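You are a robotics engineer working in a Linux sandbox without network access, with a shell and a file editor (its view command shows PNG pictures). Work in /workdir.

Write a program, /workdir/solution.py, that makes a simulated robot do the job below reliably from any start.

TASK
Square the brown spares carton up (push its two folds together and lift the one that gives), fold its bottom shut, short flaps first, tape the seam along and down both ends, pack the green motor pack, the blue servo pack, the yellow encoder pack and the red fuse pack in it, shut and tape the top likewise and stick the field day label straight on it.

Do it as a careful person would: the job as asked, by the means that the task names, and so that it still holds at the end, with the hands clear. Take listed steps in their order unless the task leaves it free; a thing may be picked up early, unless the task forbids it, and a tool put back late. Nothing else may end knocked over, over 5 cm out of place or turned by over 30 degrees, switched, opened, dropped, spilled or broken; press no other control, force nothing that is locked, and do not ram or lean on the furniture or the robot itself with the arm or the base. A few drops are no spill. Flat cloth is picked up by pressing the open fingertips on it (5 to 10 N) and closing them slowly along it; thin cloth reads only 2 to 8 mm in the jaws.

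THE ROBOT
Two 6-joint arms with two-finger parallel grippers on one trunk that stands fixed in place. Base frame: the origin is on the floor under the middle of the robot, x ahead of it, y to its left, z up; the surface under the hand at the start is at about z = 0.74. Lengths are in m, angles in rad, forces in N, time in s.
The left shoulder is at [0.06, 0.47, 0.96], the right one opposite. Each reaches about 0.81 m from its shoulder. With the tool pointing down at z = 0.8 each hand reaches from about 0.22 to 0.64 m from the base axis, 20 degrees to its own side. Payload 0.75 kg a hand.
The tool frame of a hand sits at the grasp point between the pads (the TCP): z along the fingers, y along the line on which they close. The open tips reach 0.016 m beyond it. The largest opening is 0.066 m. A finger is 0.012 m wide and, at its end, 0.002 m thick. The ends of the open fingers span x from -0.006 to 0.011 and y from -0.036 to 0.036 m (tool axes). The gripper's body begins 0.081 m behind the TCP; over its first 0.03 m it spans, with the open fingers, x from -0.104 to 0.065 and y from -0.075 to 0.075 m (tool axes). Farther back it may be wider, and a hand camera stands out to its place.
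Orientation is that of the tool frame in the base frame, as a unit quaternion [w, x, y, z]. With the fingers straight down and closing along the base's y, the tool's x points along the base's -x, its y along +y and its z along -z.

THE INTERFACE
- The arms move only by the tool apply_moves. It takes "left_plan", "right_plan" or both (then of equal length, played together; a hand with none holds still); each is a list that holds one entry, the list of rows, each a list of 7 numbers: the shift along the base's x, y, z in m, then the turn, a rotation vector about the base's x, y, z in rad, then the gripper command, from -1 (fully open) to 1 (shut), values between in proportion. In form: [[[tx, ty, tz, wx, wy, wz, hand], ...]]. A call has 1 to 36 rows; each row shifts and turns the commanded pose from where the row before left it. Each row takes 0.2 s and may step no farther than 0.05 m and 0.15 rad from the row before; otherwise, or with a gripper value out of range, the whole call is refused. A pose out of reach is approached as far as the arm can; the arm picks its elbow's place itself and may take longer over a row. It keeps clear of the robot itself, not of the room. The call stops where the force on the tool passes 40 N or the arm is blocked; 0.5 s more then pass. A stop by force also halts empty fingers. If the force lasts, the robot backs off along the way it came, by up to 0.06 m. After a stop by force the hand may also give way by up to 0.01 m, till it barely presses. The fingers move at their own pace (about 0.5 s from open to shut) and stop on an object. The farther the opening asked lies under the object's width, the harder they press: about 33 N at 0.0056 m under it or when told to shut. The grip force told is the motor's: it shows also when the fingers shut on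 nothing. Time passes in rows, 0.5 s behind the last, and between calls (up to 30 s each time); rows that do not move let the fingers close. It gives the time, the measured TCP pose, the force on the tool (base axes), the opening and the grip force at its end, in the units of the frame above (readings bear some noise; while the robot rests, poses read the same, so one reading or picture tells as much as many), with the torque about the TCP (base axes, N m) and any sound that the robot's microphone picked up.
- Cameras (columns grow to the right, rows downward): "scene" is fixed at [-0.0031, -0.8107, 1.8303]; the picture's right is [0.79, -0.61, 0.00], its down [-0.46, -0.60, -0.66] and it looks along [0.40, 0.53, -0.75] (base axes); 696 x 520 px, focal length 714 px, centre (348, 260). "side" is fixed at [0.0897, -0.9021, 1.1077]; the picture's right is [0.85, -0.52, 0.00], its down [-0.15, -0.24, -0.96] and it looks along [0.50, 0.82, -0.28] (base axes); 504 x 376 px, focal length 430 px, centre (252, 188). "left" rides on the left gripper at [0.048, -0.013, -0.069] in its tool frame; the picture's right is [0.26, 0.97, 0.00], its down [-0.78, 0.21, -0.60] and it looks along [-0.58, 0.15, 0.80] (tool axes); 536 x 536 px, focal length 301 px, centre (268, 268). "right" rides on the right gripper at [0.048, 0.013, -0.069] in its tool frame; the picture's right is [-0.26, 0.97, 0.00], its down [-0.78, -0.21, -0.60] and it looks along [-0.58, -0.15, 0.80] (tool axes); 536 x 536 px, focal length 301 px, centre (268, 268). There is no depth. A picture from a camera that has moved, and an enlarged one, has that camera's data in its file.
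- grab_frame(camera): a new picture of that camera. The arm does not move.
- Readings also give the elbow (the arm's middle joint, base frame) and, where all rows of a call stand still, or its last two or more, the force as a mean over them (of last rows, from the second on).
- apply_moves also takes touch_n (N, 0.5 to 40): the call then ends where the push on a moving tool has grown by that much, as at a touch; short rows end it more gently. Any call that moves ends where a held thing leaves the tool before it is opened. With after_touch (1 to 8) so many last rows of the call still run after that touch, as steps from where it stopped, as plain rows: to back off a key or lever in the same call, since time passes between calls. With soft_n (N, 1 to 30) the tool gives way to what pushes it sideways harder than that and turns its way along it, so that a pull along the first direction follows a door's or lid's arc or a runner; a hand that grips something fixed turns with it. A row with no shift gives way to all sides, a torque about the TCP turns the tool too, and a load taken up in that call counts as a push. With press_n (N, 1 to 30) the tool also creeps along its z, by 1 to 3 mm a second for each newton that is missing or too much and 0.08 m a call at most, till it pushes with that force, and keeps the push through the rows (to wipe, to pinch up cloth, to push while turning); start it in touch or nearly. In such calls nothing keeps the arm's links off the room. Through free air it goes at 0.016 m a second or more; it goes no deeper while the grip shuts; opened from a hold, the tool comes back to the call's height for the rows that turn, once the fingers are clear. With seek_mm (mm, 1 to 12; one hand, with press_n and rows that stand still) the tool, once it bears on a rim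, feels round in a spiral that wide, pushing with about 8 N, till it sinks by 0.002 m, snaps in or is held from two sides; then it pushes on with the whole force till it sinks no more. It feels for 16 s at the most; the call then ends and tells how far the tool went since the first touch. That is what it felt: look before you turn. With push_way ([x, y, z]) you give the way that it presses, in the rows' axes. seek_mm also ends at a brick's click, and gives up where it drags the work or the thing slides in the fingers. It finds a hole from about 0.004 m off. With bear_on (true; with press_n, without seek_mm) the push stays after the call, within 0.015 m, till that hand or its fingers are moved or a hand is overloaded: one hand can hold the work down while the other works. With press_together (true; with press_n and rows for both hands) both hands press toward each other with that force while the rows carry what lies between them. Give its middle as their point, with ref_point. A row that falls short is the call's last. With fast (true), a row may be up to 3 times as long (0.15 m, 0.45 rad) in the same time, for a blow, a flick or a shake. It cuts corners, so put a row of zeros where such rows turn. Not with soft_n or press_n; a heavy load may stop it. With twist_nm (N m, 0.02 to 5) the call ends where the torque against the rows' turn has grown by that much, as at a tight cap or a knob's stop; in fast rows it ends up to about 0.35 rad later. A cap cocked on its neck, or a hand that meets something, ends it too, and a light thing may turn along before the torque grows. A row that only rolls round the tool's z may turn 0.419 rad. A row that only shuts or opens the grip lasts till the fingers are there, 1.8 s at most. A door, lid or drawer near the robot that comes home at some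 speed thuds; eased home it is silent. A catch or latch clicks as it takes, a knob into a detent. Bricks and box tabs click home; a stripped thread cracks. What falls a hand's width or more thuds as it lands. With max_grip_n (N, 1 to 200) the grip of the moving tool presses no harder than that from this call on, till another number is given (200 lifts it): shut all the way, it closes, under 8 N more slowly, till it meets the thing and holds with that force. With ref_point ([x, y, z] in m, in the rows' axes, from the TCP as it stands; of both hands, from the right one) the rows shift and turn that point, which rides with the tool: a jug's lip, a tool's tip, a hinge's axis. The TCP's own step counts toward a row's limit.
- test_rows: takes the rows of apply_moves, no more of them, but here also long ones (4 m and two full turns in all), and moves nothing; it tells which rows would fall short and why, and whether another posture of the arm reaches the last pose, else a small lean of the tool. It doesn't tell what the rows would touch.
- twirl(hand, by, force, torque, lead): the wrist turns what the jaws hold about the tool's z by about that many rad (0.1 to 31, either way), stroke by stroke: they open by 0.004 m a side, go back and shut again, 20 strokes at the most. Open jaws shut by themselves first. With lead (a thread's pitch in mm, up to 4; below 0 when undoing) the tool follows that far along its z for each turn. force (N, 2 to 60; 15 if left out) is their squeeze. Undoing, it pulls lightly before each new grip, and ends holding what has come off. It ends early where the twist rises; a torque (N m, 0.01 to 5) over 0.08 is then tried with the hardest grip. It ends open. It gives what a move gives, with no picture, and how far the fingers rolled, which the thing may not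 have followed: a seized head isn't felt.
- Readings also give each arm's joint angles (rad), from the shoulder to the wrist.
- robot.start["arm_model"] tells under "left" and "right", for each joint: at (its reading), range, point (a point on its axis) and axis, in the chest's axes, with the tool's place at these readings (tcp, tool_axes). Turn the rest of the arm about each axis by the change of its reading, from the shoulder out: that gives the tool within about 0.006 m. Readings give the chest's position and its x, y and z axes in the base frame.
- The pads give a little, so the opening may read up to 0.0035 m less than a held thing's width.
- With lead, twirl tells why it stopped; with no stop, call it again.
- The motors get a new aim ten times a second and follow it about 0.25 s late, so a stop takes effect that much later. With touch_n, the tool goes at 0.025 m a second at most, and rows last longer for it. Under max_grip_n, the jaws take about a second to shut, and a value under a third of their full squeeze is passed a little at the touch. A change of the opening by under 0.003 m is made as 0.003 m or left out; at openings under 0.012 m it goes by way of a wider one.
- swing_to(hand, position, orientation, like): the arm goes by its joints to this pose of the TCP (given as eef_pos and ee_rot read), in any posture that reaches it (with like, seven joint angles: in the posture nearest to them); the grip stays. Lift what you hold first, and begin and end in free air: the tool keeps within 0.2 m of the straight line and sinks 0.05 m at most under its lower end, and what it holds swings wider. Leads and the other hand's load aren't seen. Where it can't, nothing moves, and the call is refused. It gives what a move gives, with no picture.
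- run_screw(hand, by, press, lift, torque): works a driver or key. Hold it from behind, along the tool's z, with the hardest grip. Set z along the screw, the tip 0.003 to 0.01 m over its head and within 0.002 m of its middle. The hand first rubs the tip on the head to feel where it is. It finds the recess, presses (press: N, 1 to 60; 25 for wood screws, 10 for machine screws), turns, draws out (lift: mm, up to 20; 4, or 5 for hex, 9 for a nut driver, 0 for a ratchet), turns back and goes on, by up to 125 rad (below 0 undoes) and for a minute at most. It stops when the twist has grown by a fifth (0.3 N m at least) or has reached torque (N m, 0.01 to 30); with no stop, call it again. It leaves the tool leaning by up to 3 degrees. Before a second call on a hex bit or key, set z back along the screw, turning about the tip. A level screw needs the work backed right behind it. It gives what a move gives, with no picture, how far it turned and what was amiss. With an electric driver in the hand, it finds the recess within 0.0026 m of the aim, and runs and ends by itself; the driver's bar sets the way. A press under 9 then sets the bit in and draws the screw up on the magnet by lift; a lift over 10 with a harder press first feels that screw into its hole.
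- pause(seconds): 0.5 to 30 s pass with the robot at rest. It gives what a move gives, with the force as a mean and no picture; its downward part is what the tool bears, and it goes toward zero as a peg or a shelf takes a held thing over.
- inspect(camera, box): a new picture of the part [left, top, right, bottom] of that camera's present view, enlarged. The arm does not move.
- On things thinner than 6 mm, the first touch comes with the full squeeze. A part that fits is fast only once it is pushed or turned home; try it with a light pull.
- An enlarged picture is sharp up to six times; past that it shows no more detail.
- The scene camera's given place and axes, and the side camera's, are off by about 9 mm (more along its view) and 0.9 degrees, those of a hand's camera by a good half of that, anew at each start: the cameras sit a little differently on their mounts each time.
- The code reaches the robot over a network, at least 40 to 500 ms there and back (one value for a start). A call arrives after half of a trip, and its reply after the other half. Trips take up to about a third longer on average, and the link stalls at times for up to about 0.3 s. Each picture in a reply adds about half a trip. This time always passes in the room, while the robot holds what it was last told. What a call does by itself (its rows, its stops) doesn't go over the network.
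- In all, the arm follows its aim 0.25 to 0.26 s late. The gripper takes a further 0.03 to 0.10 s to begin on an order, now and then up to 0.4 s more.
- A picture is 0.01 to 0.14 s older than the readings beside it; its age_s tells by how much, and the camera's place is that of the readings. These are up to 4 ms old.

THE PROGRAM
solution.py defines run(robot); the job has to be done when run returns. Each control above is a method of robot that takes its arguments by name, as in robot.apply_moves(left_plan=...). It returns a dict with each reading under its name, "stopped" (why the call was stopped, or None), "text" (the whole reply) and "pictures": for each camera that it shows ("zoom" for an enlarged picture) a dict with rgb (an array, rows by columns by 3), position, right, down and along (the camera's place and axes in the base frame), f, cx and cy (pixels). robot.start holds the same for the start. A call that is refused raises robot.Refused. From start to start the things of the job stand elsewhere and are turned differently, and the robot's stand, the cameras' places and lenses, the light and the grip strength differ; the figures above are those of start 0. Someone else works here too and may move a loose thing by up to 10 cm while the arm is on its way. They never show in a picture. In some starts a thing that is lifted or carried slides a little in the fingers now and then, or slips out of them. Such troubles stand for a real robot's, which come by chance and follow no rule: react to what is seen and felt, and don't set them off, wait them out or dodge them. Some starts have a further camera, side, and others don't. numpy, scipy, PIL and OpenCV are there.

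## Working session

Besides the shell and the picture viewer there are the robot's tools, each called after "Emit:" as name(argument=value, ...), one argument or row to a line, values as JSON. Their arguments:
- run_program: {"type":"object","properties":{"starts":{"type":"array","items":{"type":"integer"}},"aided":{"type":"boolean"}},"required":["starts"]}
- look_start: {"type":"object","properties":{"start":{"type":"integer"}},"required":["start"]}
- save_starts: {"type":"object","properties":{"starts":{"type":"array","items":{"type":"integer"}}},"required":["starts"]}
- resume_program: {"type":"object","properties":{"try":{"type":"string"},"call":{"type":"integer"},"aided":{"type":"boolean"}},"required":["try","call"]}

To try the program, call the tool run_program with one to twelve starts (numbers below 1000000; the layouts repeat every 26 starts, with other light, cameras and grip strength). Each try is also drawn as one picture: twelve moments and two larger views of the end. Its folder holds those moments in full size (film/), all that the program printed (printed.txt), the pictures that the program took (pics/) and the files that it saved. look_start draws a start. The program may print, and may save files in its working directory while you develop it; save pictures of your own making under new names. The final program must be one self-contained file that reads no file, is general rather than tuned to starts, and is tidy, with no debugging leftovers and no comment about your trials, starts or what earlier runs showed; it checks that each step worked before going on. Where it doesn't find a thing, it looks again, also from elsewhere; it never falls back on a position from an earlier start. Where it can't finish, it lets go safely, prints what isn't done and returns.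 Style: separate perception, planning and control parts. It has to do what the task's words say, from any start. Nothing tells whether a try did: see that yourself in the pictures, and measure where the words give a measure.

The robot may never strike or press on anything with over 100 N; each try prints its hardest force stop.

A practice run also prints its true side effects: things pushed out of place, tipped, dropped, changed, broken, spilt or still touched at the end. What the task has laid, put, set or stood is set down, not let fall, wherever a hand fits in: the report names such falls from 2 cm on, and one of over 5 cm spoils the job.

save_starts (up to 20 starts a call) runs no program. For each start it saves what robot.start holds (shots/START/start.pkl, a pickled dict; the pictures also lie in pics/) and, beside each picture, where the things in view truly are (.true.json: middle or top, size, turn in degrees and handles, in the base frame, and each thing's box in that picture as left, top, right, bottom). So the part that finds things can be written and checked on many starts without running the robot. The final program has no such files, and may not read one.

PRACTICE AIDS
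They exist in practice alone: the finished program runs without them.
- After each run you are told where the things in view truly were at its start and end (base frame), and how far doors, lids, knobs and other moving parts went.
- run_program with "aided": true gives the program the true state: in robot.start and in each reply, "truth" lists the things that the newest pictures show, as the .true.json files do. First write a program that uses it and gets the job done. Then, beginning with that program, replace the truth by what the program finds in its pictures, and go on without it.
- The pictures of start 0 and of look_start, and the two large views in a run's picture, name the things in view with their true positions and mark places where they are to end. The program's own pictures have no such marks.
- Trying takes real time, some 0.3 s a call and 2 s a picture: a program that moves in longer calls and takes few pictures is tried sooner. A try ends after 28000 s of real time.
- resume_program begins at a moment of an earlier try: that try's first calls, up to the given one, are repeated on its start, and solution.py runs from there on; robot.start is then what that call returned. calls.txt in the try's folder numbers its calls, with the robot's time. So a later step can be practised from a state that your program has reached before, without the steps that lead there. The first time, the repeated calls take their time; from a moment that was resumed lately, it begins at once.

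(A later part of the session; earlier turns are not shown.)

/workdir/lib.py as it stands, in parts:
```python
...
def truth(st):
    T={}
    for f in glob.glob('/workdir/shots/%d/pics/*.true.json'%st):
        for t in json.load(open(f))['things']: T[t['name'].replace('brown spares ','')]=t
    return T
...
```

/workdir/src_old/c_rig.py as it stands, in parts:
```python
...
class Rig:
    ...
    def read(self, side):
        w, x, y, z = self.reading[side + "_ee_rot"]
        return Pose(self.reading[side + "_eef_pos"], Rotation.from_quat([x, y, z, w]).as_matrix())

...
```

```bash
cd /workdir && ls exp && for e in 12 13 15 22 17; do echo "#### e$e"; cat exp/e$e.py; done
```

```text
e1.py
e10.py
e11.py
e12.py
e13.py
e14.py
e15.py
e16.py
e17.py
e18.py
e19.py
e2.py
e20.py
e21.py
e22.py
e23.py
e24.py
e25.py
e26.py
e27.py
e28.py
e29.py
e3.py
e30.py
e31.py
e32.py
e33.py
e34.py
e35.py
e36.py
e37.py
e38.py
e4.py
e5.py
e6.py
e7.py
e8.py
e9.py
h26.py
h30.py
#### e12
def run(robot):
    tap,rig=begin(robot,'017:70'); tip=vec(0,0,0.016); dry=robot.start.get('dry')
    B=body(tap); e=B.R[:,0]; ang=lambda: tap.truth['carton left wall']['now']
    def st(tag):
        print(tag,(B.inv()(rig.read('left')(tip))*1000).round(),(B.inv()(rig.read('right')(tip))*1000).round(),rig.force('left').round(),rig.force('right').round(),ang(),tap.truth['carton inside']['top'],tap.n)
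    RL=rig.aim['left'].R; RR=rig.aim['right'].R
    def L(F): return rig.leaning('left',at(RL,tip,B((-0.110,0,-0.004))),e*F-Z*7)
    def Rr(th,F,dz=0):
        t=rad(th); R=turn(B.R[:,1],-rad(min(th,60)*0.3))@RR
        return rig.leaning('right',at(R,tip,B((0.106+0.15*math.cos(t),0,0.003+0.15*math.sin(t)+dz))),-e*F)
    rig.go({'right':rig.aim['right'].shifted(Z*0.006)},speed=0.03); st('up')
    rig.go({'left':L(4),'right':Rr(2,3)},speed=0.04); st('touch')
    rig.go({'left':L(14),'right':Rr(2,14)},speed=0.04); st('push')
    for th,F in ((8,14),(15,10),(30,6),(50,4),(70,3),(90,3)):
        rig.go({'left':L(F),'right':Rr(th,F)},speed=0.05); st(th)
        if th in (30,90): snap(tap,'th%d'%th,'side',B((0.08,0,0.07)),0.45)
    a=rig.aim['right']
    rig.go({'right':a.shifted(e*0.08)},speed=0.06); st('free'); tap.pause(seconds=3); st('3s'); snap(tap,'free','side',B((0.08,0,0.07)),0.45)
#### e13
def run(robot):
    tap,rig=begin(robot,'021:80'); tip=vec(0,0,0.016); dry=robot.start.get('dry')
    B=body(tap); e=B.R[:,0]; ang=lambda: tap.truth['carton right wall']['now']
    def st(tag):
        print(tag,(B.inv()(rig.read('right')(tip))*1000).round(),rig.force('right').round(),ang(),tap.truth['carton inside']['top'],tap.truth['carton inside']['yaw'],tap.n)
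    RR=rig.aim['right'].R; print(rig.aim['right'](tip),B.inv()(rig.aim['right'](tip)))
    def Rr(th,dr=0,dx=0):
        t=rad(th); return at(RR,tip,B((0.104+dx+(0.15+dr)*math.cos(t),0,0.005+(0.15+dr)*math.sin(t))))
    rig.go({'right':rig.aim['right'].shifted(-Z*0.014-e*0.006)},speed=0.03); st('press')
    a=rig.aim['left']; rig.go({'left':[a.shifted(-e*0.02+Z*0.03),a.shifted(-e*0.16+Z*0.12)]}); st('left away')
    for top in (148,160,170):
        t0=93 if dry or top==148 else ang()
        if top>148:
            B=B if dry else body(tap)
            if t0<65: break
            rig.go({'right':[Rr(t0,0.03,-0.01),Rr(t0,-0.008,-0.01)]},speed=0.06); st('on')
        dx=0 if top==148 else -0.01
        rig.go({'right':[Rr(t,-0.012,dx) for t in np.linspace(t0,top,6)[1:]]},speed=0.06); st(top)
        snap(tap,'th%d'%top,'side',B((0.0,0,0.07)),0.45)
        rig.go({'right':[Rr(t,-0.012,dx) for t in np.linspace(top,90,6)[1:]]},speed=0.06); st('back')
        rig.go({'right':Rr(90,0.03,dx)},speed=0.06); st('free'); tap.pause(seconds=2); st('2s')
#### e15
def run(robot):
    tap,rig=begin(robot,'024:99'); dry=robot.start.get('dry'); tip=vec(0.0025,0,0.016)
    B=body(tap); e=B.R[:,0]; f=B.R[:,1]; c=B((0,0,0.079))
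    sg={'left':-1,'right':1}
    def grip(s,c,R,out,F=0):
        pitch=rad(15)*max(0,R[2,2])
        P=at(R@axes_zx(-sg[s]*e-Z*math.tan(pitch),-Z),tip,c+R@(sg[s]*e*(0.1135+out)))
        return rig.leaning(s,P,-sg[s]*F*(R@e)) if F else P
    I=np.eye(3)
    rig.jaws={'left':-0.2,'right':-0.2}
    rig.go({s:rig.aim[s].shifted(Z*(1.0-rig.aim[s].p[2])) for s in SIDES})
    rig.swing({s:grip(s,c+Z*0.14,I,0.03) for s in SIDES}); print([rig.joints(s) for s in SIDES])
    rig.go({s:grip(s,c,I,0.03) for s in SIDES}); show(rig)
    rig.go({s:[grip(s,c,I,0.003),grip(s,c,I,0,7)] for s in SIDES},speed=0.05); show(rig); cstate(tap)
    snap(tap,'clamp')
    c2=vec(0.43,-0.15,0.74+0.126)
    Rk=lambda k: turn(Z,(rad(-90)-B.yaw)*k)@turn(e,-rad(90)*k)
    rig.go({s:[grip(s,c+Z*0.07,I,0,7)]+[grip(s,(c+Z*0.07)*(1-k)+(c2+Z*0.03)*k,Rk(k),0,7) for k in np.linspace(0,1,7)[1:]] for s in SIDES},speed=0.08,spin=0.5); show(rig); cstate(tap)
    snap(tap,'turned')
    rig.go({s:grip(s,c2-Z*0.004,Rk(1),0,7) for s in SIDES},speed=0.04); show(rig); cstate(tap)
    rig.go({s:grip(s,c2-Z*0.004,Rk(1),0.03) for s in SIDES},speed=0.05); show(rig); cstate(tap)
    rig.go({s:grip(s,c2+Z*0.17,Rk(1),0.04) for s in SIDES}); print([rig.joints(s) for s in SIDES])
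    snap(tap,'stand'); snap(tap,'stand','side'); print(tap.n)
    for k,t in tap.truth.items():
        if k.startswith('carton'): print(k,{a:b for a,b in t.items() if a in('centre','pivot','now','axis','top','yaw','tilt')})
#### e22
def run(robot):
    tap,rig=begin(robot,'028:129'); tip=vec(0.0025,0,0.016)
    B=box(tap); ex,ey=B.R[:,0],B.R[:,1]; sg={'left':1,'right':-1}; H=0.173
    def st(tag):
        tap.grab_frame(camera='scene'); show(rig,tag); print('   ',flaps(tap,'bottom'),tap.truth['carton inside']['top'],tap.truth['carton inside']['yaw'],tap.truth['carton left wall']['now'],tap.n)
    def short(s,th,r=0.036,dz=0,F=0):
        t=rad(th); k=sg[s]; tilt=rad(33 if k>0 else 28)
        R=axes_zx(-k*ey*math.sin(tilt)-Z*math.cos(tilt),k*ey*math.cos(tilt)-Z*math.sin(tilt))
        return at(R,tip,B((0,k*(0.112-r*math.sin(t)+0.006*math.cos(t)),H+r*math.cos(t)+0.004*math.sin(t)+dz))).pushing(F*(-k*ey*math.cos(t)-Z*math.sin(t)))
    rig.go({s:short(s,55) for s in SIDES},jaws={s:0.02 for s in SIDES}); st('at')
    for top,hold in ((125,10),(150,3),(150,15)):
        rig.go({s:[short(s,t,F=8*min(1,(t-55)/50)) for t in np.linspace(55,top,6)[1:]] for s in SIDES},speed=0.04); st(str(top))
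        rig.pause(hold); snap(tap,'short','side',B((0,0,0.22)),0.4)
        rig.go({s:[short(s,100),short(s,55)] for s in SIDES},speed=0.08); st('free')
    rig.pause(10); st('10s')
#### e17
def run(robot):
    tap,rig=begin(robot,'034:151'); tip=vec(0.0025,0,0.016)
    B=box(tap); ex,ey=B.R[:,0],B.R[:,1]; sg={'left':1,'right':-1}; H=0.177
    def st(tag):
        tap.grab_frame(camera='scene'); show(rig,tag); print('   ',flaps(tap,'bottom'),tap.truth['carton inside']['top'],tap.truth['carton inside']['yaw'],tap.truth['carton left wall']['now'],tap.n)
    def tilted(s,tilt):
        k=sg[s]; return axes_zx(-k*ey*math.sin(tilt)-Z*math.cos(tilt),k*ey*math.cos(tilt)-Z*math.sin(tilt))
    def long(s,th,r=0.058,dz=0,F=0):
        t=rad(th); k=-sg[s]; R=tilted(s,rad(57 if s=='left' else 35))
        return at(R,tip,B((k*(0.077-r*math.sin(t)+0.010*math.cos(t)),0,H+r*math.cos(t)+0.006*math.sin(t)+dz))).pushing(F*(-k*ex*math.cos(t)-Z*math.sin(t)))
    rig.go({s:rig[s].aim.shifted(Z*0.09+ey*sg[s]*0.05) for s in SIDES},jaws={s:0.0 for s in SIDES})
    rig.go({s:long(s,-22,dz=0.06) for s in SIDES}); print([rig[s].q for s in SIDES]); show(rig)
    rig.go({s:long(s,-18) for s in SIDES}); st('at'); snap(tap,'at','scene',B((0,0,0.2)),0.6)
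    a=-18
    for b in (20,45,70,90):
        rig.go({s:[long(s,t,F=6*min(1,max(0,t/53))) for t in np.linspace(a,b,4)[1:]] for s in SIDES},speed=0.05); st(str(b)); a=b
        if b==45 and tap.truth['carton front bottom flap']['now']<25 and not robot.start.get('dry'): return
        if b in (45,90): snap(tap,'long%d'%b,'scene',B((0,0,0.2)),0.6)
    rig.go({s:long(s,90,F=9) for s in SIDES}); st('press'); rig.pause(2)
    rig.go({'left':[long('left',70),long('left',40),long('left',40,dz=0.04)]},speed=0.08); st('free'); snap(tap,'free','side',B((0,0,0.2)),0.6)
    R=tilted('left',rad(55)); P=lambda x,z: at(R,tip,B((x,0.04,H+z)))
    rig.go({'left':P(-0.018,0.09)},jaws={'left':0.066})
    rig.go({'left':[P(-0.018,0.03),P(0,0.006).pushing(-Z*15)]},speed=0.05); st('hold')
    rig.go({'right':long('right',90,dz=0.05)},speed=0.08); st('alone')
    snap(tap,'hold','scene',B((0,0,0.2)),0.6); snap(tap,'hold','side',B((0,0,0.2)),0.6)
```

```bash
cd /workdir && for e in 28 30 31 32 33 34 36 37 38; do echo "#### e$e"; cat exp/e$e.py; done; cat ba4.py
```

```text
#### e28
def run(robot):
    tap,rig=begin(robot,'043:181'); sg={'left':1,'right':-1}; H=0.177; B=box(tap); dry=robot.start.get('dry')
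    def st(tag):
        tap.grab_frame(camera='scene'); print(tag,flaps(tap,'bottom'),tap.truth['carton inside']['top'],tap.truth['carton inside']['yaw'],rig['left'].q.round(2),rig['right'].q.round(2),tap.n)
    def clamp(s,B,out,dz=0,F=0):
        e=B.R[:,1]*sg[s]; return at(lean(bearing(e),rad(80)),TIP,B((0,0,0.135+dz))+e*(0.1135+out)).pushing(-e*F)
    B2=flat_pose(0.43,-0.19,0.74,rad(30))
    rig.go({s:clamp(s,B,0.03,0.14) for s in SIDES})
    rig.swing({s:[clamp(s,B,0.03,0.14),clamp(s,B,0),clamp(s,B2,0),clamp(s,B2,0.03,0.14)] for s in SIDES}); st('over')
    rig.go({s:clamp(s,B,0.02) for s in SIDES})
    rig.go({s:[clamp(s,B,0.003),clamp(s,B,0,0,7)] for s in SIDES},speed=0.05)
    rig.go({s:[clamp(s,B,0,0.02,7),clamp(s,B2,0,0.02,7),clamp(s,B2,0,-0.002,7)] for s in SIDES},speed=0.06,spin=0.3); st('moved')
    rig.go({s:[clamp(s,B2,0.02),clamp(s,B2,0.03,0.14)] for s in SIDES},speed=0.1); st('off')
    B=B2 if dry else box(tap); t=B.R[:,1]
    P=lambda z: at(lean(bearing(t)-rad(15),rad(55)),TIP,B((0,0.04,H+z)))
    rig.set_jaws({'left':0.066}); rig.swing({'left':[P(0.12),P(0)]})
    rig.go({'left':P(0.05)}); rig.go({'left':P(0.006).pushing(-Z*15)},speed=0.05); st('hold')
    a=rig['right']; G=flat_pose(0.544,-0.566,0.769,rad(10)); g=grasp(31,-0.037)
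    rig.swing({'right':(G*g).shifted(Z*0.15)}); rig.set_jaws({'right':0.05}); rig.go({'right':(G*g).shifted(Z*0.04)}); rig.settle(['right'])
    rig.go({'right':G*g},speed=0.05); rig.set_jaws({'right':0})
    rig.go({'right':(G*g).shifted(Z*0.2)},speed=0.1); gunstate(tap,g,'up')
    rig.swing({'right':[gun(B((0,s,h)),al,t)*g for s,h,al in ((-0.17,0.14,60),(-0.12,0.2,60),(0,0.19,60),(0.125,0.19,30),(0.128,0.13,30))]},spin=0.4); gunstate(tap,g); st('gun')
    snap(tap,'upright','scene',B((0,-0.1,0.2)),0.7); print(tap.n)
#### e30
def run(robot):
    tap,rig=begin(robot,'045:210'); a=rig['right']; B=box(tap); t=B.R[:,1]; TOP=0.179; END=0.1135; r=0.012
    g=(grasp(31,-0.037).inv()*Pose((0.005,-0.002,0.001),turn(Y,rad(6)))).inv()
    def P(s,h,al=85,F=(0,0,0)):
        p=B((0,s,TOP+h)); G=gun(p,al,t); return (G*g).pushing(Z*4.5,G((0.025,0.005,0))).pushing(np.array(F,float),p)
    def heard(): return [l.split('heard: ')[1].split(';')[0] for l in open('log.txt').readlines()[-4:] if 'heard' in l]
    def st(tag,pic=True):
        G=a.pose*g.inv(); r=B.inv()(G(ROLLER)); print(tag,'s %.0f h %.0f lat %.0f al %.1f roll %.1f'%(r[1]*1000,(r[2]-TOP)*1000,r[0]*1000,math.degrees(math.atan2(-G.R[2,0],-G.R[:,0]@t)),math.degrees(G.R[2,2])),end=' '); gunstate(tap,g)
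        if pic: snap(tap,tag,'scene',G(ROLLER)+Z*0.03,0.4)
        print('   ',heard(),a.q.round(2),tap.truth['carton inside']['top'],tap.truth['carton inside']['yaw'])
    A=60
    rig.go({'right':P(-END-r-0.015,-0.055,A)},speed=0.06); rig.settle(['right']); st('off',False)
    rig.go({'right':[P(-END-r,-0.055,A),P(-END-r,-0.055,A,F=t*5)]},speed=0.03)
    rig.go({'right':[P(-END-r,-0.015,A,F=t*5),P(-END-r,0.0,A,F=t*2+Z*2),P(-END-r+0.004,0.02,A,F=Z*2)]},speed=0.03); st('up',False)
    rig.go({'right':[P(-END+0.015,0.02,A,F=t*1),P(-END+0.018,r,A,F=-Z*8)]},speed=0.03); st('corner',False)
    rig.go({'right':P(-0.05,r,A,F=-Z*8)},speed=0.04); st('top')
    L=lambda z,s=0.05: at(lean(bearing(t)-rad(38),rad(62)),TIP,B((0.058,s,TOP+z)))
    rig.go({'left':rig['left'].aim.slack().shifted(Z*0.03+t*0.01)},speed=0.06)
    rig.go({'left':L(0.035)},jaws={'left':0.0}); rig.go({'left':[L(0.006),L(0.003).pushing(-Z*14)]},speed=0.05); show(rig)
    rig.go({'right':P(0.04,r,45,F=-Z*8)},speed=0.04); st('mid')
    rig.go({'right':P(0.098,r,30,F=-Z*8)},speed=0.04); st('end'); print(tap.n)
#### e31
def run(robot):
    tap,rig=begin(robot,'046:231'); a=rig['right']; B=box(tap); t=B.R[:,1]; TOP=0.179; END=0.1135; r=0.012
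    g=(grasp(31,-0.037).inv()*Pose((0.005,-0.002,0.001),turn(Y,rad(6)))).inv()
    def P(s,h,al=85,F=(0,0,0)):
        p=B((0,s,TOP+h)); G=gun(p,al,t); return (G*g).pushing(Z*4.5,G((0.025,0.005,0))).pushing(np.array(F,float),p)
    def heard(): return [l.split('heard: ')[1].split(';')[0] for l in open('log.txt').readlines()[-4:] if 'heard' in l]
    def st(tag,pic=True):
        G=a.pose*g.inv(); r=B.inv()(G(ROLLER)); print(tag,'s %.0f h %.0f lat %.0f al %.1f roll %.1f'%(r[1]*1000,(r[2]-TOP)*1000,r[0]*1000,math.degrees(math.atan2(-G.R[2,0],-G.R[:,0]@t)),math.degrees(G.R[2,2])),end=' '); gunstate(tap,g)
        if pic: snap(tap,tag,'scene',G(ROLLER)+Z*0.03,0.4)
        print('   ',heard(),a.q.round(2),tap.truth['carton inside']['top'],tap.truth['carton inside']['yaw'])
    A=25
    rig.go({'right':[P(0.108,r,A,F=-Z*4),P(END+0.003,r-0.001,A,F=-Z*1),P(END+r+0.008,0.004,A),P(END+r+0.008,-0.008,A)]},speed=0.02); st('round',False)
    rig.settle(['right'],tries=1); st('settled',False)
    rig.go({'right':P(END+r,-0.008,A,F=-t*4)},speed=0.02); st('in',False)
    rig.go({'right':P(END+r,-0.05,A,F=-t*4)},speed=0.02); st('50')
    for al in (35,45,55):
        rig.go({'right':P(END+r,-0.05-(al-25)*0.0002,al,F=-t*3)},speed=0.02,spin=0.2); st('al%d'%al,False)
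    rig.go({'right':P(END+r+0.01,-0.065,55)},speed=0.02); st('pull',False)
    rig.go({'right':P(END+r+0.025,-0.05,55)},speed=0.03); st('away')
    save(tap,'l',cview(tap,'left').rgb); print(tap.n)
#### e32
def run(robot):
    tap,rig=begin(robot,'048:252'); a=rig['right']; B=box(tap); t=B.R[:,1]; TOP=0.179; END=0.1135; r=0.012
    g=(grasp(31,-0.037).inv()*Pose((0.005,-0.002,0.001),turn(Y,rad(6)))).inv()
    def P(s,h,al=85,F=(0,0,0)):
        p=B((0,s,TOP+h)); G=gun(p,al,t); return (G*g).pushing(Z*4.5,G((0.025,0.005,0))).pushing(np.array(F,float),p)
    def heard(): return [l.split('heard: ')[1].split(';')[0] for l in open('log.txt').readlines()[-4:] if 'heard' in l]
    def st(tag,pic=True):
        G=a.pose*g.inv(); r=B.inv()(G(ROLLER)); print(tag,'s %.0f h %.0f lat %.0f al %.1f roll %.1f'%(r[1]*1000,(r[2]-TOP)*1000,r[0]*1000,math.degrees(math.atan2(-G.R[2,0],-G.R[:,0]@t)),math.degrees(G.R[2,2])),end=' '); gunstate(tap,g)
        if pic: snap(tap,tag,'scene',G(ROLLER)+Z*0.03,0.4)
        print('   ',heard(),a.q.round(2),tap.truth['carton inside']['top'],tap.truth['carton inside']['yaw'])
    rig.go({'right':[P(END+0.04,0.03,55),P(0.05,0.07,60),P(-0.15,0.05,60)]},speed=0.12)
    rig.go({'left':rig['left'].aim.slack().shifted(Z*0.05+t*0.03)},speed=0.06)
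    G=flat_pose(0.544,-0.566,0.769,rad(10)); W=lambda dz,k=1: (G*g).shifted(Z*dz).pushing(Z*4.5*k,G((0.025,0.005,dz)))
    rig.swing({'right':[W(0.2),W(0)]},spin=0.4); rig.go({'right':W(0.025)}); rig.settle(['right']); gunstate(tap,g,'over')
    rig.go({'right':[W(0),W(-0.002,0)]},speed=0.03); gunstate(tap,g,'down'); rig.set_jaws({'right':0.055}); rig.go({'right':[W(0.03,0).shifted(-G.R[:,0]*0.015),W(0.22,0)]},speed=0.1); gunstate(tap,g,'off'); print(tap.truth['red tape gun'])
    V=at(lean(bearing(t),rad(50)),TIP,B((0,END+0.10,TOP+0.02)))
    rig.set_jaws({'left':0.066}); rig.swing({'left':V.shifted(Z*0.03)}); save(tap,'far',cview(tap,'left').rgb); print(tap.n)
    B=box(tap); c0=B((0,0,0.115)); c1=vec(0.43,-0.17,0.74+0.0055+0.173-0.115); best=[]
    for r0 in (-180,-90,0,90):
        for roll in (180,-180):
            for y1 in (15,30):
                print(r0,roll,y1,[round(rig[s].model.rate([fork(s,c0+Z*0.15,B.yaw,rad(r0),0.03)]+carry_path(s,c0,B.yaw,c1,rad(y1),rad(r0),rad(roll),0.91,7)+[fork(s,c1+Z*0.15,rad(y1),rad(r0+roll),0.03)])[0],1) for s in SIDES],end='; ')
#### e33
def run(robot):
    tap,rig=begin(robot,'049:268'); B=box(tap); dry=robot.start.get('dry')
    def st(tag):
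        tap.grab_frame(camera='scene'); T=tap.truth['carton inside']; print(tag,flaps(tap,'top'),T['top'],T['yaw'],T.get('tilt'),rig['left'].q.round(2),rig['right'].q.round(2),tap.n)
    c0=B((0,0,0.095)); c1=vec(0.43,-0.19,0.74+0.179-0.095); best=None
    for y1 in (10,20,30):
      for roll in (180,-180):
        opts={s:max((round(rig[s].model.rate([fork(s,c0+Z*0.15,B.yaw,rad(r0),0.03)]+carry_path(s,c0,B.yaw,c1,rad(y1),rad(r0),rad(roll),0.89,7)+[fork(s,c1+Z*0.15,rad(y1),rad(r0+roll),0.03)])[0],1),r0) for r0 in (-20,0,20,160,180,200)) for s in SIDES}
        print(y1,roll,opts); m=min(o[0] for o in opts.values())
        if best is None or m>best[0]: best=m,y1,roll,{s:rad(o[1]) for s,o in opts.items()}
    m,y1,roll,r0=best; y1=rad(y1); roll=rad(roll)
    P={s:[fork(s,c0+Z*0.17,B.yaw,r0[s],0.04),fork(s,c0,B.yaw,r0[s],0.025)]+carry_path(s,c0,B.yaw,c1-Z*0.002,y1,r0[s],roll,0.89,7) for s in SIDES}
    rig.set_jaws({s:0.045 for s in SIDES}); rig.go({s:rig[s].aim.shifted(Z*max(0,1.05-rig[s].aim.p[2])) for s in SIDES})
    rig.swing(P); st('over')
    rig.go({s:P[s][1] for s in SIDES}); rig.settle(SIDES)
    rig.go({s:[fork(s,c0,B.yaw,r0[s],0.003),P[s][2]] for s in SIDES},speed=0.05); snap(tap,'clamp','scene',c0,0.8)
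    rig.go({s:P[s][3:8] for s in SIDES},speed=0.06,spin=0.4); st('half'); snap(tap,'half','scene',c0,0.8)
    rig.go({s:P[s][8:-1] for s in SIDES},speed=0.06,spin=0.4); st('turned'); snap(tap,'turned','scene',c0,0.8)
    rig.go({s:P[s][-1] for s in SIDES},speed=0.04); st('down')
    rig.go({s:[fork(s,c1,y1,r0[s]+roll,0.025),fork(s,c1+Z*0.17,y1,r0[s]+roll,0.04)] for s in SIDES},speed=0.1); st('off'); snap(tap,'off','scene',c0,0.8)
    for k,t in tap.truth.items():
        if k.startswith('carton'): print(k,{a:b for a,b in t.items() if a in('centre','pivot','now','axis','top','yaw','tilt')})
#### e34
def run(robot):
    tap,rig=begin(robot,'050:287'); dry=robot.start.get('dry'); B=bst(tap,'start'); W=flat_pose(0.425,-0.18,0.74,rad(30))
    dcarry(rig,B,W); B=bst(tap,'moved'); B=W if dry else B
    ex,ey=B.R[:,0],B.R[:,1]; H=0.103
    def out(s,th,r=0.056,dz=0,F=0,da=0):
        t=rad(th); k=SG[s]; R=lean(bearing(ey*SG[s]),rad(45 if s=='left' else 25))
        return at(R,TIP,B((k*(0.077+r*math.sin(t)-0.005*math.cos(t)-da),0.07,H+r*math.cos(t)+0.002*math.sin(t)+dz))).pushing(F*(k*ex*math.cos(t)-Z*math.sin(t)))
    arc=lambda s,a,b: [out(s,t,F=6*min(1,t/53)) for t in np.linspace(a,b,5)[1:]]
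    rig.go({s:rig[s].aim.shifted(Z*0.05) for s in SIDES},jaws={s:0 for s in SIDES})
    print([rig[s].model.rate([out(s,0,dz=0.06,da=0.015)]+arc(s,0,105))[0] for s in SIDES])
    rig.swing({s:[out(s,0,dz=0.06,da=0.015)]+arc(s,0,105) for s in SIDES}); show(rig); print([rig[s].q for s in SIDES])
    rig.go({s:out(s,0,da=0.015) for s in SIDES}); bst(tap,'in'); snap(tap,'in','scene',B((0,0,0.15)),0.6)
    a=0
    for b in (45,80,108):
        rig.go({s:arc(s,a,b) for s in SIDES},speed=0.05); bst(tap,str(b)); a=b
    snap(tap,'out','scene',B((0,0,0.15)),0.6); show(rig)
    rig.go({s:[out(s,70),out(s,40),out(s,40,dz=0.08)] for s in SIDES},speed=0.08); bst(tap,'free'); snap(tap,'free','scene',B((0,0,0.15)),0.6)
    home={'left':at(lean(rad(150),rad(15)),TIP,(0.36,0.27,0.93)),'right':at(lean(rad(-150),rad(15)),TIP,(0.33,-0.3,1.0))}
    rig.go({'right':home['right'].turned(turn(Z,rad(40)))}); rig.go({'left':home['left']})
    B=W if dry else bst(tap,'b'); t=B.R[:,1]
    for n,a,s,z,off,tilt in (('green motor pack',0.029,0,0.007,0.005,0),('yellow encoder pack',-0.029,0.025,0.007,0.012,0),('red fuse pack',0.029,0,0.047,0.005,0)):
        tap.grab_frame(camera='scene'); Hs=flat_pose(0.37,0.035,0.74+SIZE[n][2]/2,rad(210))
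        dpick(rig,'left',n,ppose(tap,n),pgrip(n)); dplace(rig,'left',n,Hs,pgrip(n)); rig.go({'left':home['left']}); tap.grab_frame(camera='scene'); print(tap.truth[n]['centre'],tap.truth[n]['yaw'])
        g=pgrip(n,off,rad(8)); dpick(rig,'right',n,Hs if dry else ppose(tap,n),g,0.2); B=W if dry else bst(tap,'up')
        x=0 if z>0.02 else rad(10)*np.sign(a); P=Pose(B((a,s,z+SIZE[n][2]/2+abs(x)*SIZE[n][1]/2)),B.R@turn(Y,-x)@turn(Z,rad(-90)))
        G=P*g; print('lean',B.R.T@-G.R[:,2])
        dplace(rig,'right',n,P,g,0.2,back=0); bst(tap,'put'); rig.go({'right':home['right'].turned(turn(Z,rad(40)))}); snap(tap,n[:3],'scene',B((0,0,0.1)),0.45); print(B.inv()(ppose(tap,n).p),tap.truth[n]['yaw'],n in tap.fresh)
    print(tap.n)
#### e36
def run(robot):
    tap,rig=begin(robot,'051:385'); dry=robot.start.get('dry'); B=flat_pose(0.41,-0.189,0.74,rad(26)).shifted(SH)
    home={'left':at(lean(rad(150),rad(15)),TIP,(0.36,0.27,0.93)),'right':at(lean(rad(-150),rad(15)),TIP,(0.33,-0.3,1.0)).turned(turn(Z,rad(40)))}
    tap.truth['blue servo pack']=dict(centre=[0.478,0.376,0.757],yaw=-173)
    for n,a,s,z,off,yaw in (('blue servo pack',-0.029,-0.04,0.007,-0.016,-90),('red fuse pack',0.029,0,0.047,0,180)):
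        Hs=flat_pose(0.37,0.035,0.74+SIZE[n][2]/2,rad(210))
        dpick(rig,'left',n,ppose(tap,n).shifted(SH),pgrip(n)); dplace(rig,'left',n,Hs,pgrip(n)); rig.go({'left':home['left']})
        g=pgrip(n,off,rad(8)); dpick(rig,'right',n,Hs,g,0.2)
        x=0 if z>0.02 else rad(10)*np.sign(a); P=Pose(B((a,s,z+SIZE[n][2]/2+abs(x)*SIZE[n][1]/2)),B.R@turn(Y,-x)@turn(Z,rad(yaw)))
        dplace(rig,'right',n,P,g,0.2,back=0); bst(tap,'put'); print(B.inv()(ppose(tap,n).p+SH),tap.truth[n]['yaw'],n in tap.fresh)
    rig.go({'right':home['right']}); snap(tap,'packed','scene',B((0,0,0.1)),0.45); H=0.099
    arc=lambda s: [short(B,H,s,t,r=0.036+0.02*max(0,1-t/40),F=8*min(1,max(t,0)/53)) for t in np.linspace(-15,150,12)]
    rig.set_jaws({s:0.02 for s in SIDES}); rig.swing({s:[short(B,H,s,-20,0.056,0.08)]+arc(s) for s in SIDES})
    rig.go({s:arc(s)[0] for s in SIDES}); rig.go({s:arc(s)[1:] for s in SIDES},speed=0.04); rig.pause(10); bst(tap,'150'); show(rig)
    rig.go({s:[short(B,H,s,100),short(B,H,s,55),short(B,H,s,55,dz=0.05)] for s in SIDES},speed=0.08); B2=bst(tap,'free'); H=0.103
    arc=lambda s,a,b: [long(B,H,s,t,F=6*min(1,max(0,(t+50)/80))) for t in np.linspace(a,b,5)[1:]]
    rig.set_jaws({s:0 for s in SIDES}); rig.swing({s:[long(B,H,s,-65,dz=0.06,da=0.012)]+arc(s,-65,90) for s in SIDES})
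    rig.go({s:long(B,H,s,-65,da=0.012) for s in SIDES}); a=-65
    for b in (-10,20,45,90):
        rig.go({s:arc(s,a,b) for s in SIDES},speed=0.05); bst(tap,str(b)); show(rig); a=b
        if b==45 and not dry and tap.truth['carton front top flap']['now']<15: return
    rig.pause(8); snap(tap,'long','scene',B((0,0,0.1)),0.5)
    rig.go({s:[long(B,H,s,70),long(B,H,s,30),long(B,H,s,30,dz=0.05)] for s in SIDES},speed=0.08); bst(tap,'free'); snap(tap,'free','scene',B((0,0,0.1)),0.5)
#### e37
def run(robot):
    tap,rig=begin(robot,'049:268'); dry=robot.start.get('dry'); a=rig['left']; t=tap.truth['field day label']; print(t,tap.truth.get('label feeder'))
    L=flat_pose(*t['centre'],rad(t['yaw']+90)).shifted(SH); u=L.R[:,0]
    for k in (1,-1): print(k,a.model.rate([(L*lgrip(20,k)).shifted(-u*0.05+Z*0.1),L*lgrip(20,k)]))
    G=L*lgrip(20,-1); z=G.R[:,2]
    def st(tag,c=None):
        snap(tap,tag,'side',a.pose(vec(0,0,0.04)),0.22); save(tap,tag,cview(tap,'left').rgb); t=tap.truth['field day label']; print(tag,t['centre'],t['yaw'],t.get('tilt'),t['size'],a.gap,tap.last['left_finger_force'],tap.n)
    rig.set_jaws({'left':0.03}); rig.swing({'left':at(lean(rad(150),rad(30)),TIP,(0.42,0.15,1.0))}); rig.swing({'left':[G.shifted(-u*0.05+Z*0.15),G]}); rig.go({'left':G.shifted(-u*0.04)}); rig.settle(['left']); st('near')
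    rig.go({'left':G},speed=0.04); rig.settle(['left']); st('at'); rig.set_jaws({'left':0}); st('shut')
    rig.go({'left':G.shifted(-u*0.03+Z*0.015)},speed=0.02); st('pull')
    rig.go({'left':G.shifted(-u*0.08+Z*0.06)},speed=0.03); st('off')
#### e38
def run(robot):
    tap,rig=begin(robot,'054:292'); dry=robot.start.get('dry'); a=rig['left']; B=box(tap).shifted(SH); t=B.R[:,1]; TOP=0.179; A=-0.032
    L=B*flat_pose(A,0,TOP,rad(-90)); u=L.R[:,0]
    def H(pitch,h,back=0):
        p=rad(pitch); return at(L.R@axes_zx(vec(math.cos(p),0,-math.sin(p)),-Y),TIP,L((0.0465-math.sqrt(0.075**2-min(h,0.05)**2)-back,0,h)))
    def st(tag):
        snap(tap,tag,'side',L.p+Z*0.02,0.2); t=tap.truth['field day label']; print(tag,(L.inv()(np.array(t['centre'])+SH)*1000).round(),t['yaw'],t.get('tilt'),t['foot_top_z'],a.q.round(2),tap.n)
    for p in (25,35,45): print(p,a.model.rate([H(p,0.09),H(p,0.003)]))
    rig.go({'left':a.aim.shifted(Z*0.15-X*0.04)}); rig.swing({'left':[H(35,0.09),H(35,0.003)]},spin=0.4); rig.go({'left':H(35,0.055)},speed=0.05); rig.settle(['left']); st('over')
    rig.go({'left':H(35,0.03)},speed=0.03); st('30')
    rig.go({'left':H(35,0.004)},speed=0.03); st('4')
    Rr=lambda x,h,F=0: at(lean(bearing(-t),rad(25)),TIP,L((x,0,h))).pushing(-Z*F)
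    rig.set_jaws({'right':0.03}); rig.swing({'right':[Rr(0.03,0.06),Rr(0,0)]}); rig.go({'right':[Rr(0.031,0.015),Rr(0.031,0,8)]},speed=0.04); st('press')
    rig.go({'right':[Rr(0.031,0.012),Rr(0.005,0.012),Rr(0.005,0,8)]},speed=0.04)
    rig.set_jaws({'left':0.008}); st('open'); rig.go({'left':H(35,0.006,0.02)},speed=0.02); st('back'); rig.go({'left':[H(35,0.015,0.05),H(35,0.06,0.09)]},speed=0.04); st('away')
    rig.go({'right':[Rr(0.005,0.015),Rr(-0.033,0.02),Rr(-0.033,0,8),Rr(-0.033,0.02),Rr(0.03,0.1)]},speed=0.04); st('done'); save(tap,'top',cview(tap,'right').rgb)
import pickle,sys,glob,json
exec(open('src/a_geom.py').read())
np.set_printoptions(precision=2,suppress=True,linewidth=170)
name=sys.argv[1]; shift=float(sys.argv[2]) if len(sys.argv)>2 else 0
views,P,pts,tr,cnt=pickle.load(open('/tmp/ba2_%s.pkl'%name,'rb')); first=pickle.load(open('runs/%s/first.pkl'%name,'rb'))
M={s:ArmModel(first['arm_model'][s],np.array(first['chest position'])) for s in SIDES}
mount={}
for s in SIDES:
    L=[M[s].chain(np.delete(v['q'],2))[0].inv()*Pose(*v['P']) for v in views if v['side']==s]
    mount[s]=Pose(np.mean([l.p for l in L],0),Rotation.from_matrix([l.R for l in L]).mean().as_matrix()); print(s,mount[s].p*1000,mount[s].R.round(4).tolist())
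N=36
sig=np.r_[np.tile(np.r_[np.radians([1.5,.7,.7,3,1.5,3]),.004,.004,.008,np.radians([.5]*3)],2),np.tile(np.r_[[.01]*3,np.radians([1]*3)],2)]
def cams(x):
    out=[];J=np.zeros((len(views),6,N))
    for i,v in enumerate(views):
        s=v['side']
        if s in SIDES:
            k=12*SIDES.index(s); T,p,a=M[s].chain(np.delete(v['q'],2)+x[k:k+6]); B=T*mount[s]
            J[i,:3,k:k+6]=np.cross(a,B.p-p).T; J[i,3:,k:k+6]=a.T; k+=6
        else: k=24+6*(s=='side'); B=Pose(*v['P'])
        out.append(B*Pose(x[k:k+3],from_rotvec(x[k+3:k+6]))); J[i,:3,k:k+3]=B.R; J[i,3:,k+3:k+6]=B.R
    return out,J
vi=np.array([v for t in tr for v,_ in t]); pi=np.array([i for i,t in enumerate(tr) for _ in t]); f=np.array([v['cam']['f'] for v in views])[vi]
ob=np.array([views[v]['n'][k][:2] for t in tr for v,k in t])+shift/f[:,None]
x=np.zeros(N)
for it,scale in enumerate([30,20,10,5,3,2,1,1,.7,.7,.7,.7,.7,.7]):
    C,JC=cams(x); R=np.array([p.R for p in C])[vi]; d=pts[pi]-np.array([p.p for p in C])[vi]; y=np.einsum('nji,nj->ni',R,d); r=(y[:,:2]/y[:,2:]-ob)*f[:,None]
    w=1/(1+(r**2).sum(1)/scale**2); J=np.zeros((len(r),2,3)); J[:,0,0]=J[:,1,1]=1/y[:,2]; J[:,:,2]=-y[:,:2]/y[:,2:]**2; J*=f[:,None,None]
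    Jp=J@R.transpose(0,2,1); Jc=np.concatenate([-Jp,np.cross(Jp,d[:,None,:])],2)@JC[vi]
    U=np.einsum('n,nij,nik->jk',w,Jc,Jc,optimize=True)+np.diag(1/sig**2); gu=np.einsum('n,nij,ni->j',w,Jc,r)+x/sig**2
    W=np.zeros((len(pts),N,3));np.add.at(W,pi,np.einsum('n,nij,nik->njk',w,Jc,Jp)); Q=np.zeros((len(pts),3,3));np.add.at(Q,pi,np.einsum('n,nij,nik->njk',w,Jp,Jp)); gq=np.zeros((len(pts),3));np.add.at(gq,pi,np.einsum('n,nij,ni->nj',w,Jp,r))
    Qi=np.linalg.inv(Q+np.eye(3)*100); WQ=W@Qi; S=U-np.einsum('pij,pkj->ik',WQ,W,optimize=True); dx=-np.linalg.solve(S,gu-np.einsum('pij,pj->i',WQ,gq)); x+=dx
    pts=pts-np.einsum('pij,pj->pi',Qi,gq+np.einsum('pij,i->pj',W,dx))
print('median px',np.median(np.linalg.norm(r,axis=1))); sd=np.sqrt(np.diag(np.linalg.inv(S)))
for k in (0,12): print('off',np.degrees(x[k:k+6]),'+-',np.degrees(sd[k:k+6]),'mount',x[k+6:k+9]*1000,np.degrees(x[k+9:k+12]))
for k in (24,30): print('fixed',x[k:k+3]*1000,np.degrees(x[k+3:k+6]))
T={}
for fn in glob.glob('shots/%s/pics/*.true.json'%name.split('start')[1]):
    for t in json.load(open(fn))['things']: T[t['name']]=t
for k,t in T.items():
    if 'centre' in t and 'size' in t and 'flap' not in k:
        B=flat_pose(*t['centre'],rad(t.get('yaw',0))); l=B.inv()(pts); m=(np.abs(l[:,:2])<np.array(t['size'][:2])/2-0.004).all(1)
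        if m.sum()>3: print(k,m.sum(),'z top',t['centre'][2]+t['size'][2]/2,'found mm',np.percentile(pts[m,2],[25,50,75])*1000)
print(np.histogram(pts[:,2],np.arange(0.73,0.77,0.002))[0])
pickle.dump(dict(x=x,mount={s:(m.p,m.R) for s,m in mount.items()},pts=pts,cams=[(c.p,c.R) for c in C]),open('/tmp/cal_%s.pkl'%name.split('start')[1],'wb'))
```

View /workdir/start0/pics/000_scene.png

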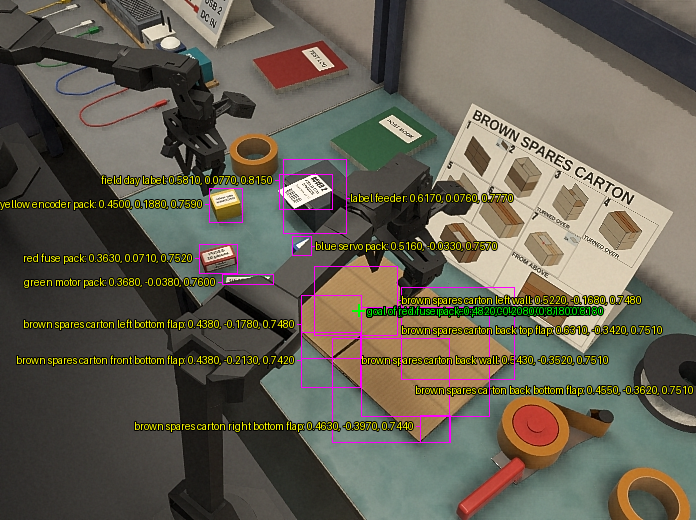

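```bash
cd /workdir && cat lay.py && cat ba1.py ba2.py && python3 lay.py 0 13 && cp v/a.png v/lay0.png && python3 lay.py 13 26 && cp v/a.png v/lay1.png; python3 -c "
exec(open('lib.py').read())
T=truth(25)
for k,t in T.items(): print(k,{a:b for a,b in t.items() if a not in('name','box')})
"
```

```text
exec(open('lib.py').read())
import sys
ims=[]
for st in range(int(sys.argv[1]),int(sys.argv[2])):
    s=start(st); T=truth(st); v=View(s['pictures']['scene']); step=0.0035
    F=flat_pose(0.55,-0.15,0.74,rad(-90)); im=v.sample(grid(F,0.7,0.37,step)).copy()
    im=(255*(im/255.)**0.8).astype(np.uint8)
    def px(p): l=F.inv()(p); return (int((l[0]+0.7)/step),int((0.37-l[1])/step))
    for k,t in T.items():
        if 'size' in t and 'centre' in t and 'carton' not in k:
            B=flat_pose(*t['centre'],rad(t.get('yaw',0))); a,b=np.array(t['size'][:2])/2
            cv2.polylines(im,[np.array([px(B((i*a,j*b,0))) for i,j in ((1,1),(1,-1),(-1,-1),(-1,1))])],True,(255,255,0),1)
    for sg in (1,-1): cv2.circle(im,px(vec(.06,.47*sg,.74)),int(.595/step),(255,0,255),1)
    for y in np.arange(-0.6,0.5,0.2):
        for x in (0.3,0.4,0.5,0.6): cv2.circle(im,px(vec(x,y,.74)),1,(255,0,0),-1)
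    cv2.putText(im,str(st),(3,15),0,0.5,(255,255,0),2); ims.append(im)
out(ims,cols=4)
import pickle,json,glob,sys,itertools
exec(open('src/a_geom.py').read())
d=glob.glob('runs/%s*'%sys.argv[1])[0]; first=pickle.load(open(d+'/first.pkl','rb'))
recs=[json.loads(l) for l in open(d+'/recs.jsonl')]
views=[]; files={s:sorted(glob.glob(d+'/pics/*_%s.png'%s)) for s in SIDES}; cnt={s:1 for s in SIDES}
prev={s:np.array(first[s+'_joint angles']) for s in SIDES}; cur=dict(prev)
for r in recs:
    if r['call']=='apply_moves':
        prev=cur; cur={s:np.array(r['read'][s+'_joint angles']) for s in SIDES}
    if r['call']=='grab_frame':
        s=list(r['pics'])[0]; c=r['pics'][s]
        views.append(dict(side=s,cam=c,file=files[s][cnt[s]],q=cur[s],dq=cur[s]-prev[s],read=r['read'])); cnt[s]+=1
for s in ('scene','side'):
    c=first['pictures'][s]; views.append(dict(side=s,cam={k:(v.tolist() if hasattr(v,'tolist') else v) for k,v in c.items() if k!='rgb'},file=d+'/pics/000_%s.png'%s))
masks={}
for s in SIDES:
    st=np.array([cv2.imread(v['file'],0) for v in views if v['side']==s]); m=(np.percentile(st,85,axis=0)<75).astype(np.uint8)
    masks[s]=255*(1-cv2.dilate(cv2.morphologyEx(m,cv2.MORPH_OPEN,np.ones((5,5))),np.ones((17,17))))
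sift=cv2.SIFT_create(contrastThreshold=0.012); cl=cv2.createCLAHE(2.0,(6,6))
for v in views:
    im=cl.apply(cv2.imread(v['file'],0)); k,e=sift.detectAndCompute(im,masks.get(v['side']))
    e=np.sqrt(e/e.sum(1,keepdims=True)); v['uv']=np.array([p.pt for p in k])+0.5-0.25; v['des']=e
    c=v['cam']; v['P']=Pose(c['position'],axes_zx(c['along'],c['right'])); v['n']=np.c_[(v['uv']-[c['cx'],c['cy']])/c['f'],np.ones(len(k))]
bf=cv2.BFMatcher(); pairs={}
for i,j in itertools.combinations(range(len(views)),2):
    a,b=views[i],views[j]
    m=[x[0] for x in bf.knnMatch(a['des'],b['des'],k=2) if x[0].distance<0.75*x[1].distance]
    if len(m)<12: continue
    ia=np.array([x.queryIdx for x in m]); ib=np.array([x.trainIdx for x in m])
    ra=a['n'][ia]@a['P'].R.T; rb=b['n'][ib]@b['P'].R.T; ra/=np.linalg.norm(ra,axis=1)[:,None]; rb/=np.linalg.norm(rb,axis=1)[:,None]
    t=unit(b['P'].p-a['P'].p); ok=np.abs(np.cross(ra,rb)@t)<0.15
    if ok.sum()<12: continue
    ia,ib=ia[ok],ib[ok]
    E,inl=cv2.findEssentialMat(a['n'][ia,:2],b['n'][ib,:2],np.eye(3),cv2.RANSAC,0.999,1.0/300)
    if inl is None or inl.sum()<12: continue
    inl=inl.ravel()>0; pairs[i,j]=(ia[inl],ib[inl])
for v in views: del v['des']; v['P']=(v['P'].p,v['P'].R)
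pickle.dump((views,pairs),open('/tmp/ba_%s.pkl'%sys.argv[1],'wb'))
print(len(views),len(pairs),[sum(len(p[0]) for k,p in pairs.items() if i in k) for i in range(len(views))])
import pickle,sys,glob
exec(open('src/a_geom.py').read())
from scipy.sparse import lil_matrix
np.set_printoptions(precision=2,suppress=True,linewidth=170)
views,pairs=pickle.load(open('/tmp/ba_%s.pkl'%sys.argv[1],'rb'))
V=len(views); print(V,len(pairs))
# tracks
par={}
def find(a):
    while par.setdefault(a,a)!=a: par[a]=par[par[a]]; a=par[a]
    return a
for (i,j),(ia,ib) in pairs.items():
    for a,b in zip(ia,ib): par[find((i,a))]=find((j,b))
tr={}
for k in list(par): tr.setdefault(find(k),[]).append(k)
tr=[t for t in tr.values() if len({v for v,_ in t})==len(t) and len(t)>=3]
print('tracks',len(tr),[sum(any(v==i for v,_ in t) for t in tr) for i in range(V)])
P0=[Pose(*v['P']) for v in views]
def tri(t,P):
    A=np.zeros((3,3));b=np.zeros(3)
    for v,k in t:
        d=unit(P[v].R@views[v]['n'][k]); M=np.eye(3)-np.outer(d,d); A+=M;b+=M@P[v].p
    return np.linalg.solve(A+1e-9*np.eye(3),b)
pts=np.array([tri(t,P0) for t in tr]); ok=np.array([all((P0[v].inv()(p))[2]>0.08 for v,_ in t) and norm(p-vec(.5,0,.8))<1.2 for t,p in zip(tr,pts)])
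tr=[t for t,o in zip(tr,ok) if o]; pts=pts[ok]
P=list(P0)
def lm(P,pts,tr,scale,it=25):
    vi=np.array([v for t in tr for v,_ in t]); pi=np.array([i for i,t in enumerate(tr) for _ in t]); ob=np.array([views[v]['n'][k][:2] for t in tr for v,k in t])
    f=np.array([v['cam']['f'] for v in views])[vi]; lam=1e-3
    def res(P,pts):
        R=np.array([p.R for p in P])[vi]; c=np.array([p.p for p in P])[vi]; d=pts[pi]-c; x=np.einsum('nji,nj->ni',R,d)
        return (x[:,:2]/x[:,2:]-ob)*f[:,None],x,R,d
    def prior(P): return np.array([np.r_[(a.p-b.p)/0.01,to_rotvec(a.R@b.R.T)/0.06] for a,b in zip(P,P0)])*0.3
    def cost(P,pts): return (scale**2*np.log1p((res(P,pts)[0]**2).sum(1)/scale**2)).sum()+(prior(P)**2).sum()
    c0=cost(P,pts)
    for _ in range(it):
        r,x,R,d=res(P,pts); w=1/(1+(r**2).sum(1)/scale**2)
        J=np.zeros((len(r),2,3)); J[:,0,0]=J[:,1,1]=1/x[:,2]; J[:,:,2]=-x[:,:2]/x[:,2:]**2; J*=f[:,None,None]
        Jp=np.einsum('nij,nkj->nik',J,R); Jc=np.concatenate([-Jp,np.cross(Jp,d[:,None,:])],2)
        U=np.zeros((V,6,6));np.add.at(U,vi,np.einsum('n,nij,nik->njk',w,Jc,Jc)); gu=np.zeros((V,6));np.add.at(gu,vi,np.einsum('n,nij,ni->nj',w,Jc,r))
        s=np.r_[[30]*3,[5]*3]; U+=np.diag(s**2); gu+=prior(P)*s
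        W=np.zeros((len(pts),V,6,3));np.add.at(W,(pi,vi),np.einsum('n,nij,nik->njk',w,Jc,Jp)); W=W.reshape(len(pts),6*V,3)
        Q=np.zeros((len(pts),3,3));np.add.at(Q,pi,np.einsum('n,nij,nik->njk',w,Jp,Jp)); gq=np.zeros((len(pts),3));np.add.at(gq,pi,np.einsum('n,nij,ni->nj',w,Jp,r))
        for _ in range(8):
            Qi=np.linalg.inv(Q+lam*Q*np.eye(3)+1e-3*np.eye(3)); S=np.zeros((6*V,6*V))
            for v in range(V): S[6*v:6*v+6,6*v:6*v+6]=U[v]+lam*1e-3*U[v]*np.eye(6)
            WQ=W@Qi; S-=np.einsum('pij,pkj->ik',WQ,W,optimize=True); g=gu.ravel()-np.einsum('pij,pj->i',WQ,gq)
            dc=-np.linalg.solve(S,g); dp=-np.einsum('pij,pj->pi',Qi,gq+np.einsum('pij,i->pj',W,dc)); dc=dc.reshape(V,6)
            P2=[Pose(p.p+e[:3],from_rotvec(e[3:])@p.R) for p,e in zip(P,dc)]; c1=cost(P2,pts+dp)
            if c1<c0: P,pts,c0=P2,pts+dp,c1; lam/=5; break
            lam*=6
    r=res(P,pts)[0]; e=np.linalg.norm(r,axis=1); print('scale',scale,'median px',np.median(e).round(2),'p90',np.percentile(e,90).round(2))
    return P,pts,e,vi,pi
for sc in (8,2,0.7): P,pts,e,vi,pi=lm(P,pts,tr,sc)
for i,v in enumerate(views):
    print(i,v['side'],(e[vi==i]<1).sum(),((P[i].p-P0[i].p)*1000).round(0),np.degrees(to_rotvec(P[i].R@P0[i].R.T)).round(1),'cam',np.degrees(to_rotvec(P0[i].R.T@P[i].R)).round(1),np.delete(v['q'],2).round(1) if 'q' in v else '')
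good=np.ones(len(pts),bool); np.logical_and.at(good,pi,e<1.5)
pickle.dump((views,[(p.p,p.R) for p in P],pts[good],[t for t,g in zip(tr,good) if g],[(e[vi==i]<1).sum() for i in range(V)]),open('/tmp/ba2_%s.pkl'%sys.argv[1],'wb'))
print(np.histogram(pts[good][:,2],np.arange(0.72,0.80,0.004))[0])
green motor pack {'centre': [0.439, 0.077, 0.76], 'size': [0.096, 0.042, 0.04], 'yaw': -136.0, 'tilt': 0, 'foot_top_z': [0.74, 0.78]}
carton inside {'top': [0.475, -0.175, 0.818], 'size': [0.208, 0.138], 'yaw': -90.0}
blue servo pack {'centre': [0.533, 0.196, 0.757], 'size': [0.062, 0.046, 0.034], 'yaw': -100.0, 'tilt': 0, 'foot_top_z': [0.74, 0.774]}
yellow encoder pack {'centre': [0.448, 0.231, 0.759], 'size': [0.054, 0.048, 0.038], 'yaw': -25.0, 'tilt': 0, 'foot_top_z': [0.74, 0.778]}
red fuse pack {'centre': [0.541, 0.092, 0.752], 'size': [0.066, 0.038, 0.024], 'yaw': -51.0, 'tilt': 0, 'foot_top_z': [0.74, 0.764]}
field day label {'centre': [0.625, 0.07, 0.815], 'size': [0.062, 0.093, 0.0], 'yaw': -90.0, 'tilt': 0, 'foot_top_z': [0.814, 0.816]}
carton left bottom flap {'centre': [0.435, -0.14, 0.748], 'handles': [[0.405, -0.164, 0.749]], 'moves': 'turns', 'axis': [0.0, -1.0, 0.03], 'pivot': [0.473, -0.14, 0.748], 'now': 0.0, 'shut_open': [90.0, 0.0]}
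carton front bottom flap {'centre': [0.431, -0.175, 0.742], 'handles': [[0.401, -0.139, 0.742]], 'moves': 'turns', 'axis': [0.0, 1.0, 0.0], 'pivot': [0.469, -0.175, 0.742], 'now': 0.0, 'shut_open': [90.0, 0.0]}
carton left wall {'centre': [0.52, -0.14, 0.748], 'moves': 'turns', 'axis': [-1.0, 0.0, 0.0], 'pivot': [0.52, -0.215, 0.749], 'now': 2.0, 'shut_open': [90.0, 0.0]}
carton back bottom flap {'centre': [0.431, -0.325, 0.751], 'handles': [[0.401, -0.361, 0.751]], 'moves': 'turns', 'axis': [0.0, -1.0, 0.0], 'pivot': [0.469, -0.325, 0.751], 'now': 0.0, 'shut_open': [90.0, 0.0]}
carton right bottom flap {'centre': [0.435, -0.36, 0.744], 'handles': [[0.405, -0.336, 0.744]], 'moves': 'turns', 'axis': [0.0, 1.0, -0.03], 'pivot': [0.473, -0.36, 0.744], 'now': -0.0, 'shut_open': [90.0, 0.0]}
carton back wall {'centre': [0.52, -0.325, 0.751], 'moves': 'turns', 'axis': [-1.0, 0.0, 0.0], 'pivot': [0.52, -0.435, 0.749], 'now': 178.0, 'shut_open': [90.0, 0.0]}
carton left top flap {'centre': [0.605, -0.14, 0.748], 'handles': [[0.635, -0.14, 0.748]], 'moves': 'turns', 'axis': [0.0, 1.0, -0.03], 'pivot': [0.567, -0.14, 0.748], 'now': 0.0, 'shut_open': [90.0, 0.0]}
carton front top flap {'centre': [0.609, -0.175, 0.742], 'handles': [[0.639, -0.175, 0.742]], 'moves': 'turns', 'axis': [0.0, -1.0, 0.0], 'pivot': [0.571, -0.175, 0.742], 'now': 0.0, 'shut_open': [90.0, 0.0]}
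carton right wall {'centre': [0.52, -0.36, 0.744], 'moves': 'turns', 'axis': [-1.0, 0.0, 0.0], 'pivot': [0.52, -0.285, 0.743], 'now': 2.0, 'shut_open': [90.0, 0.0]}
```

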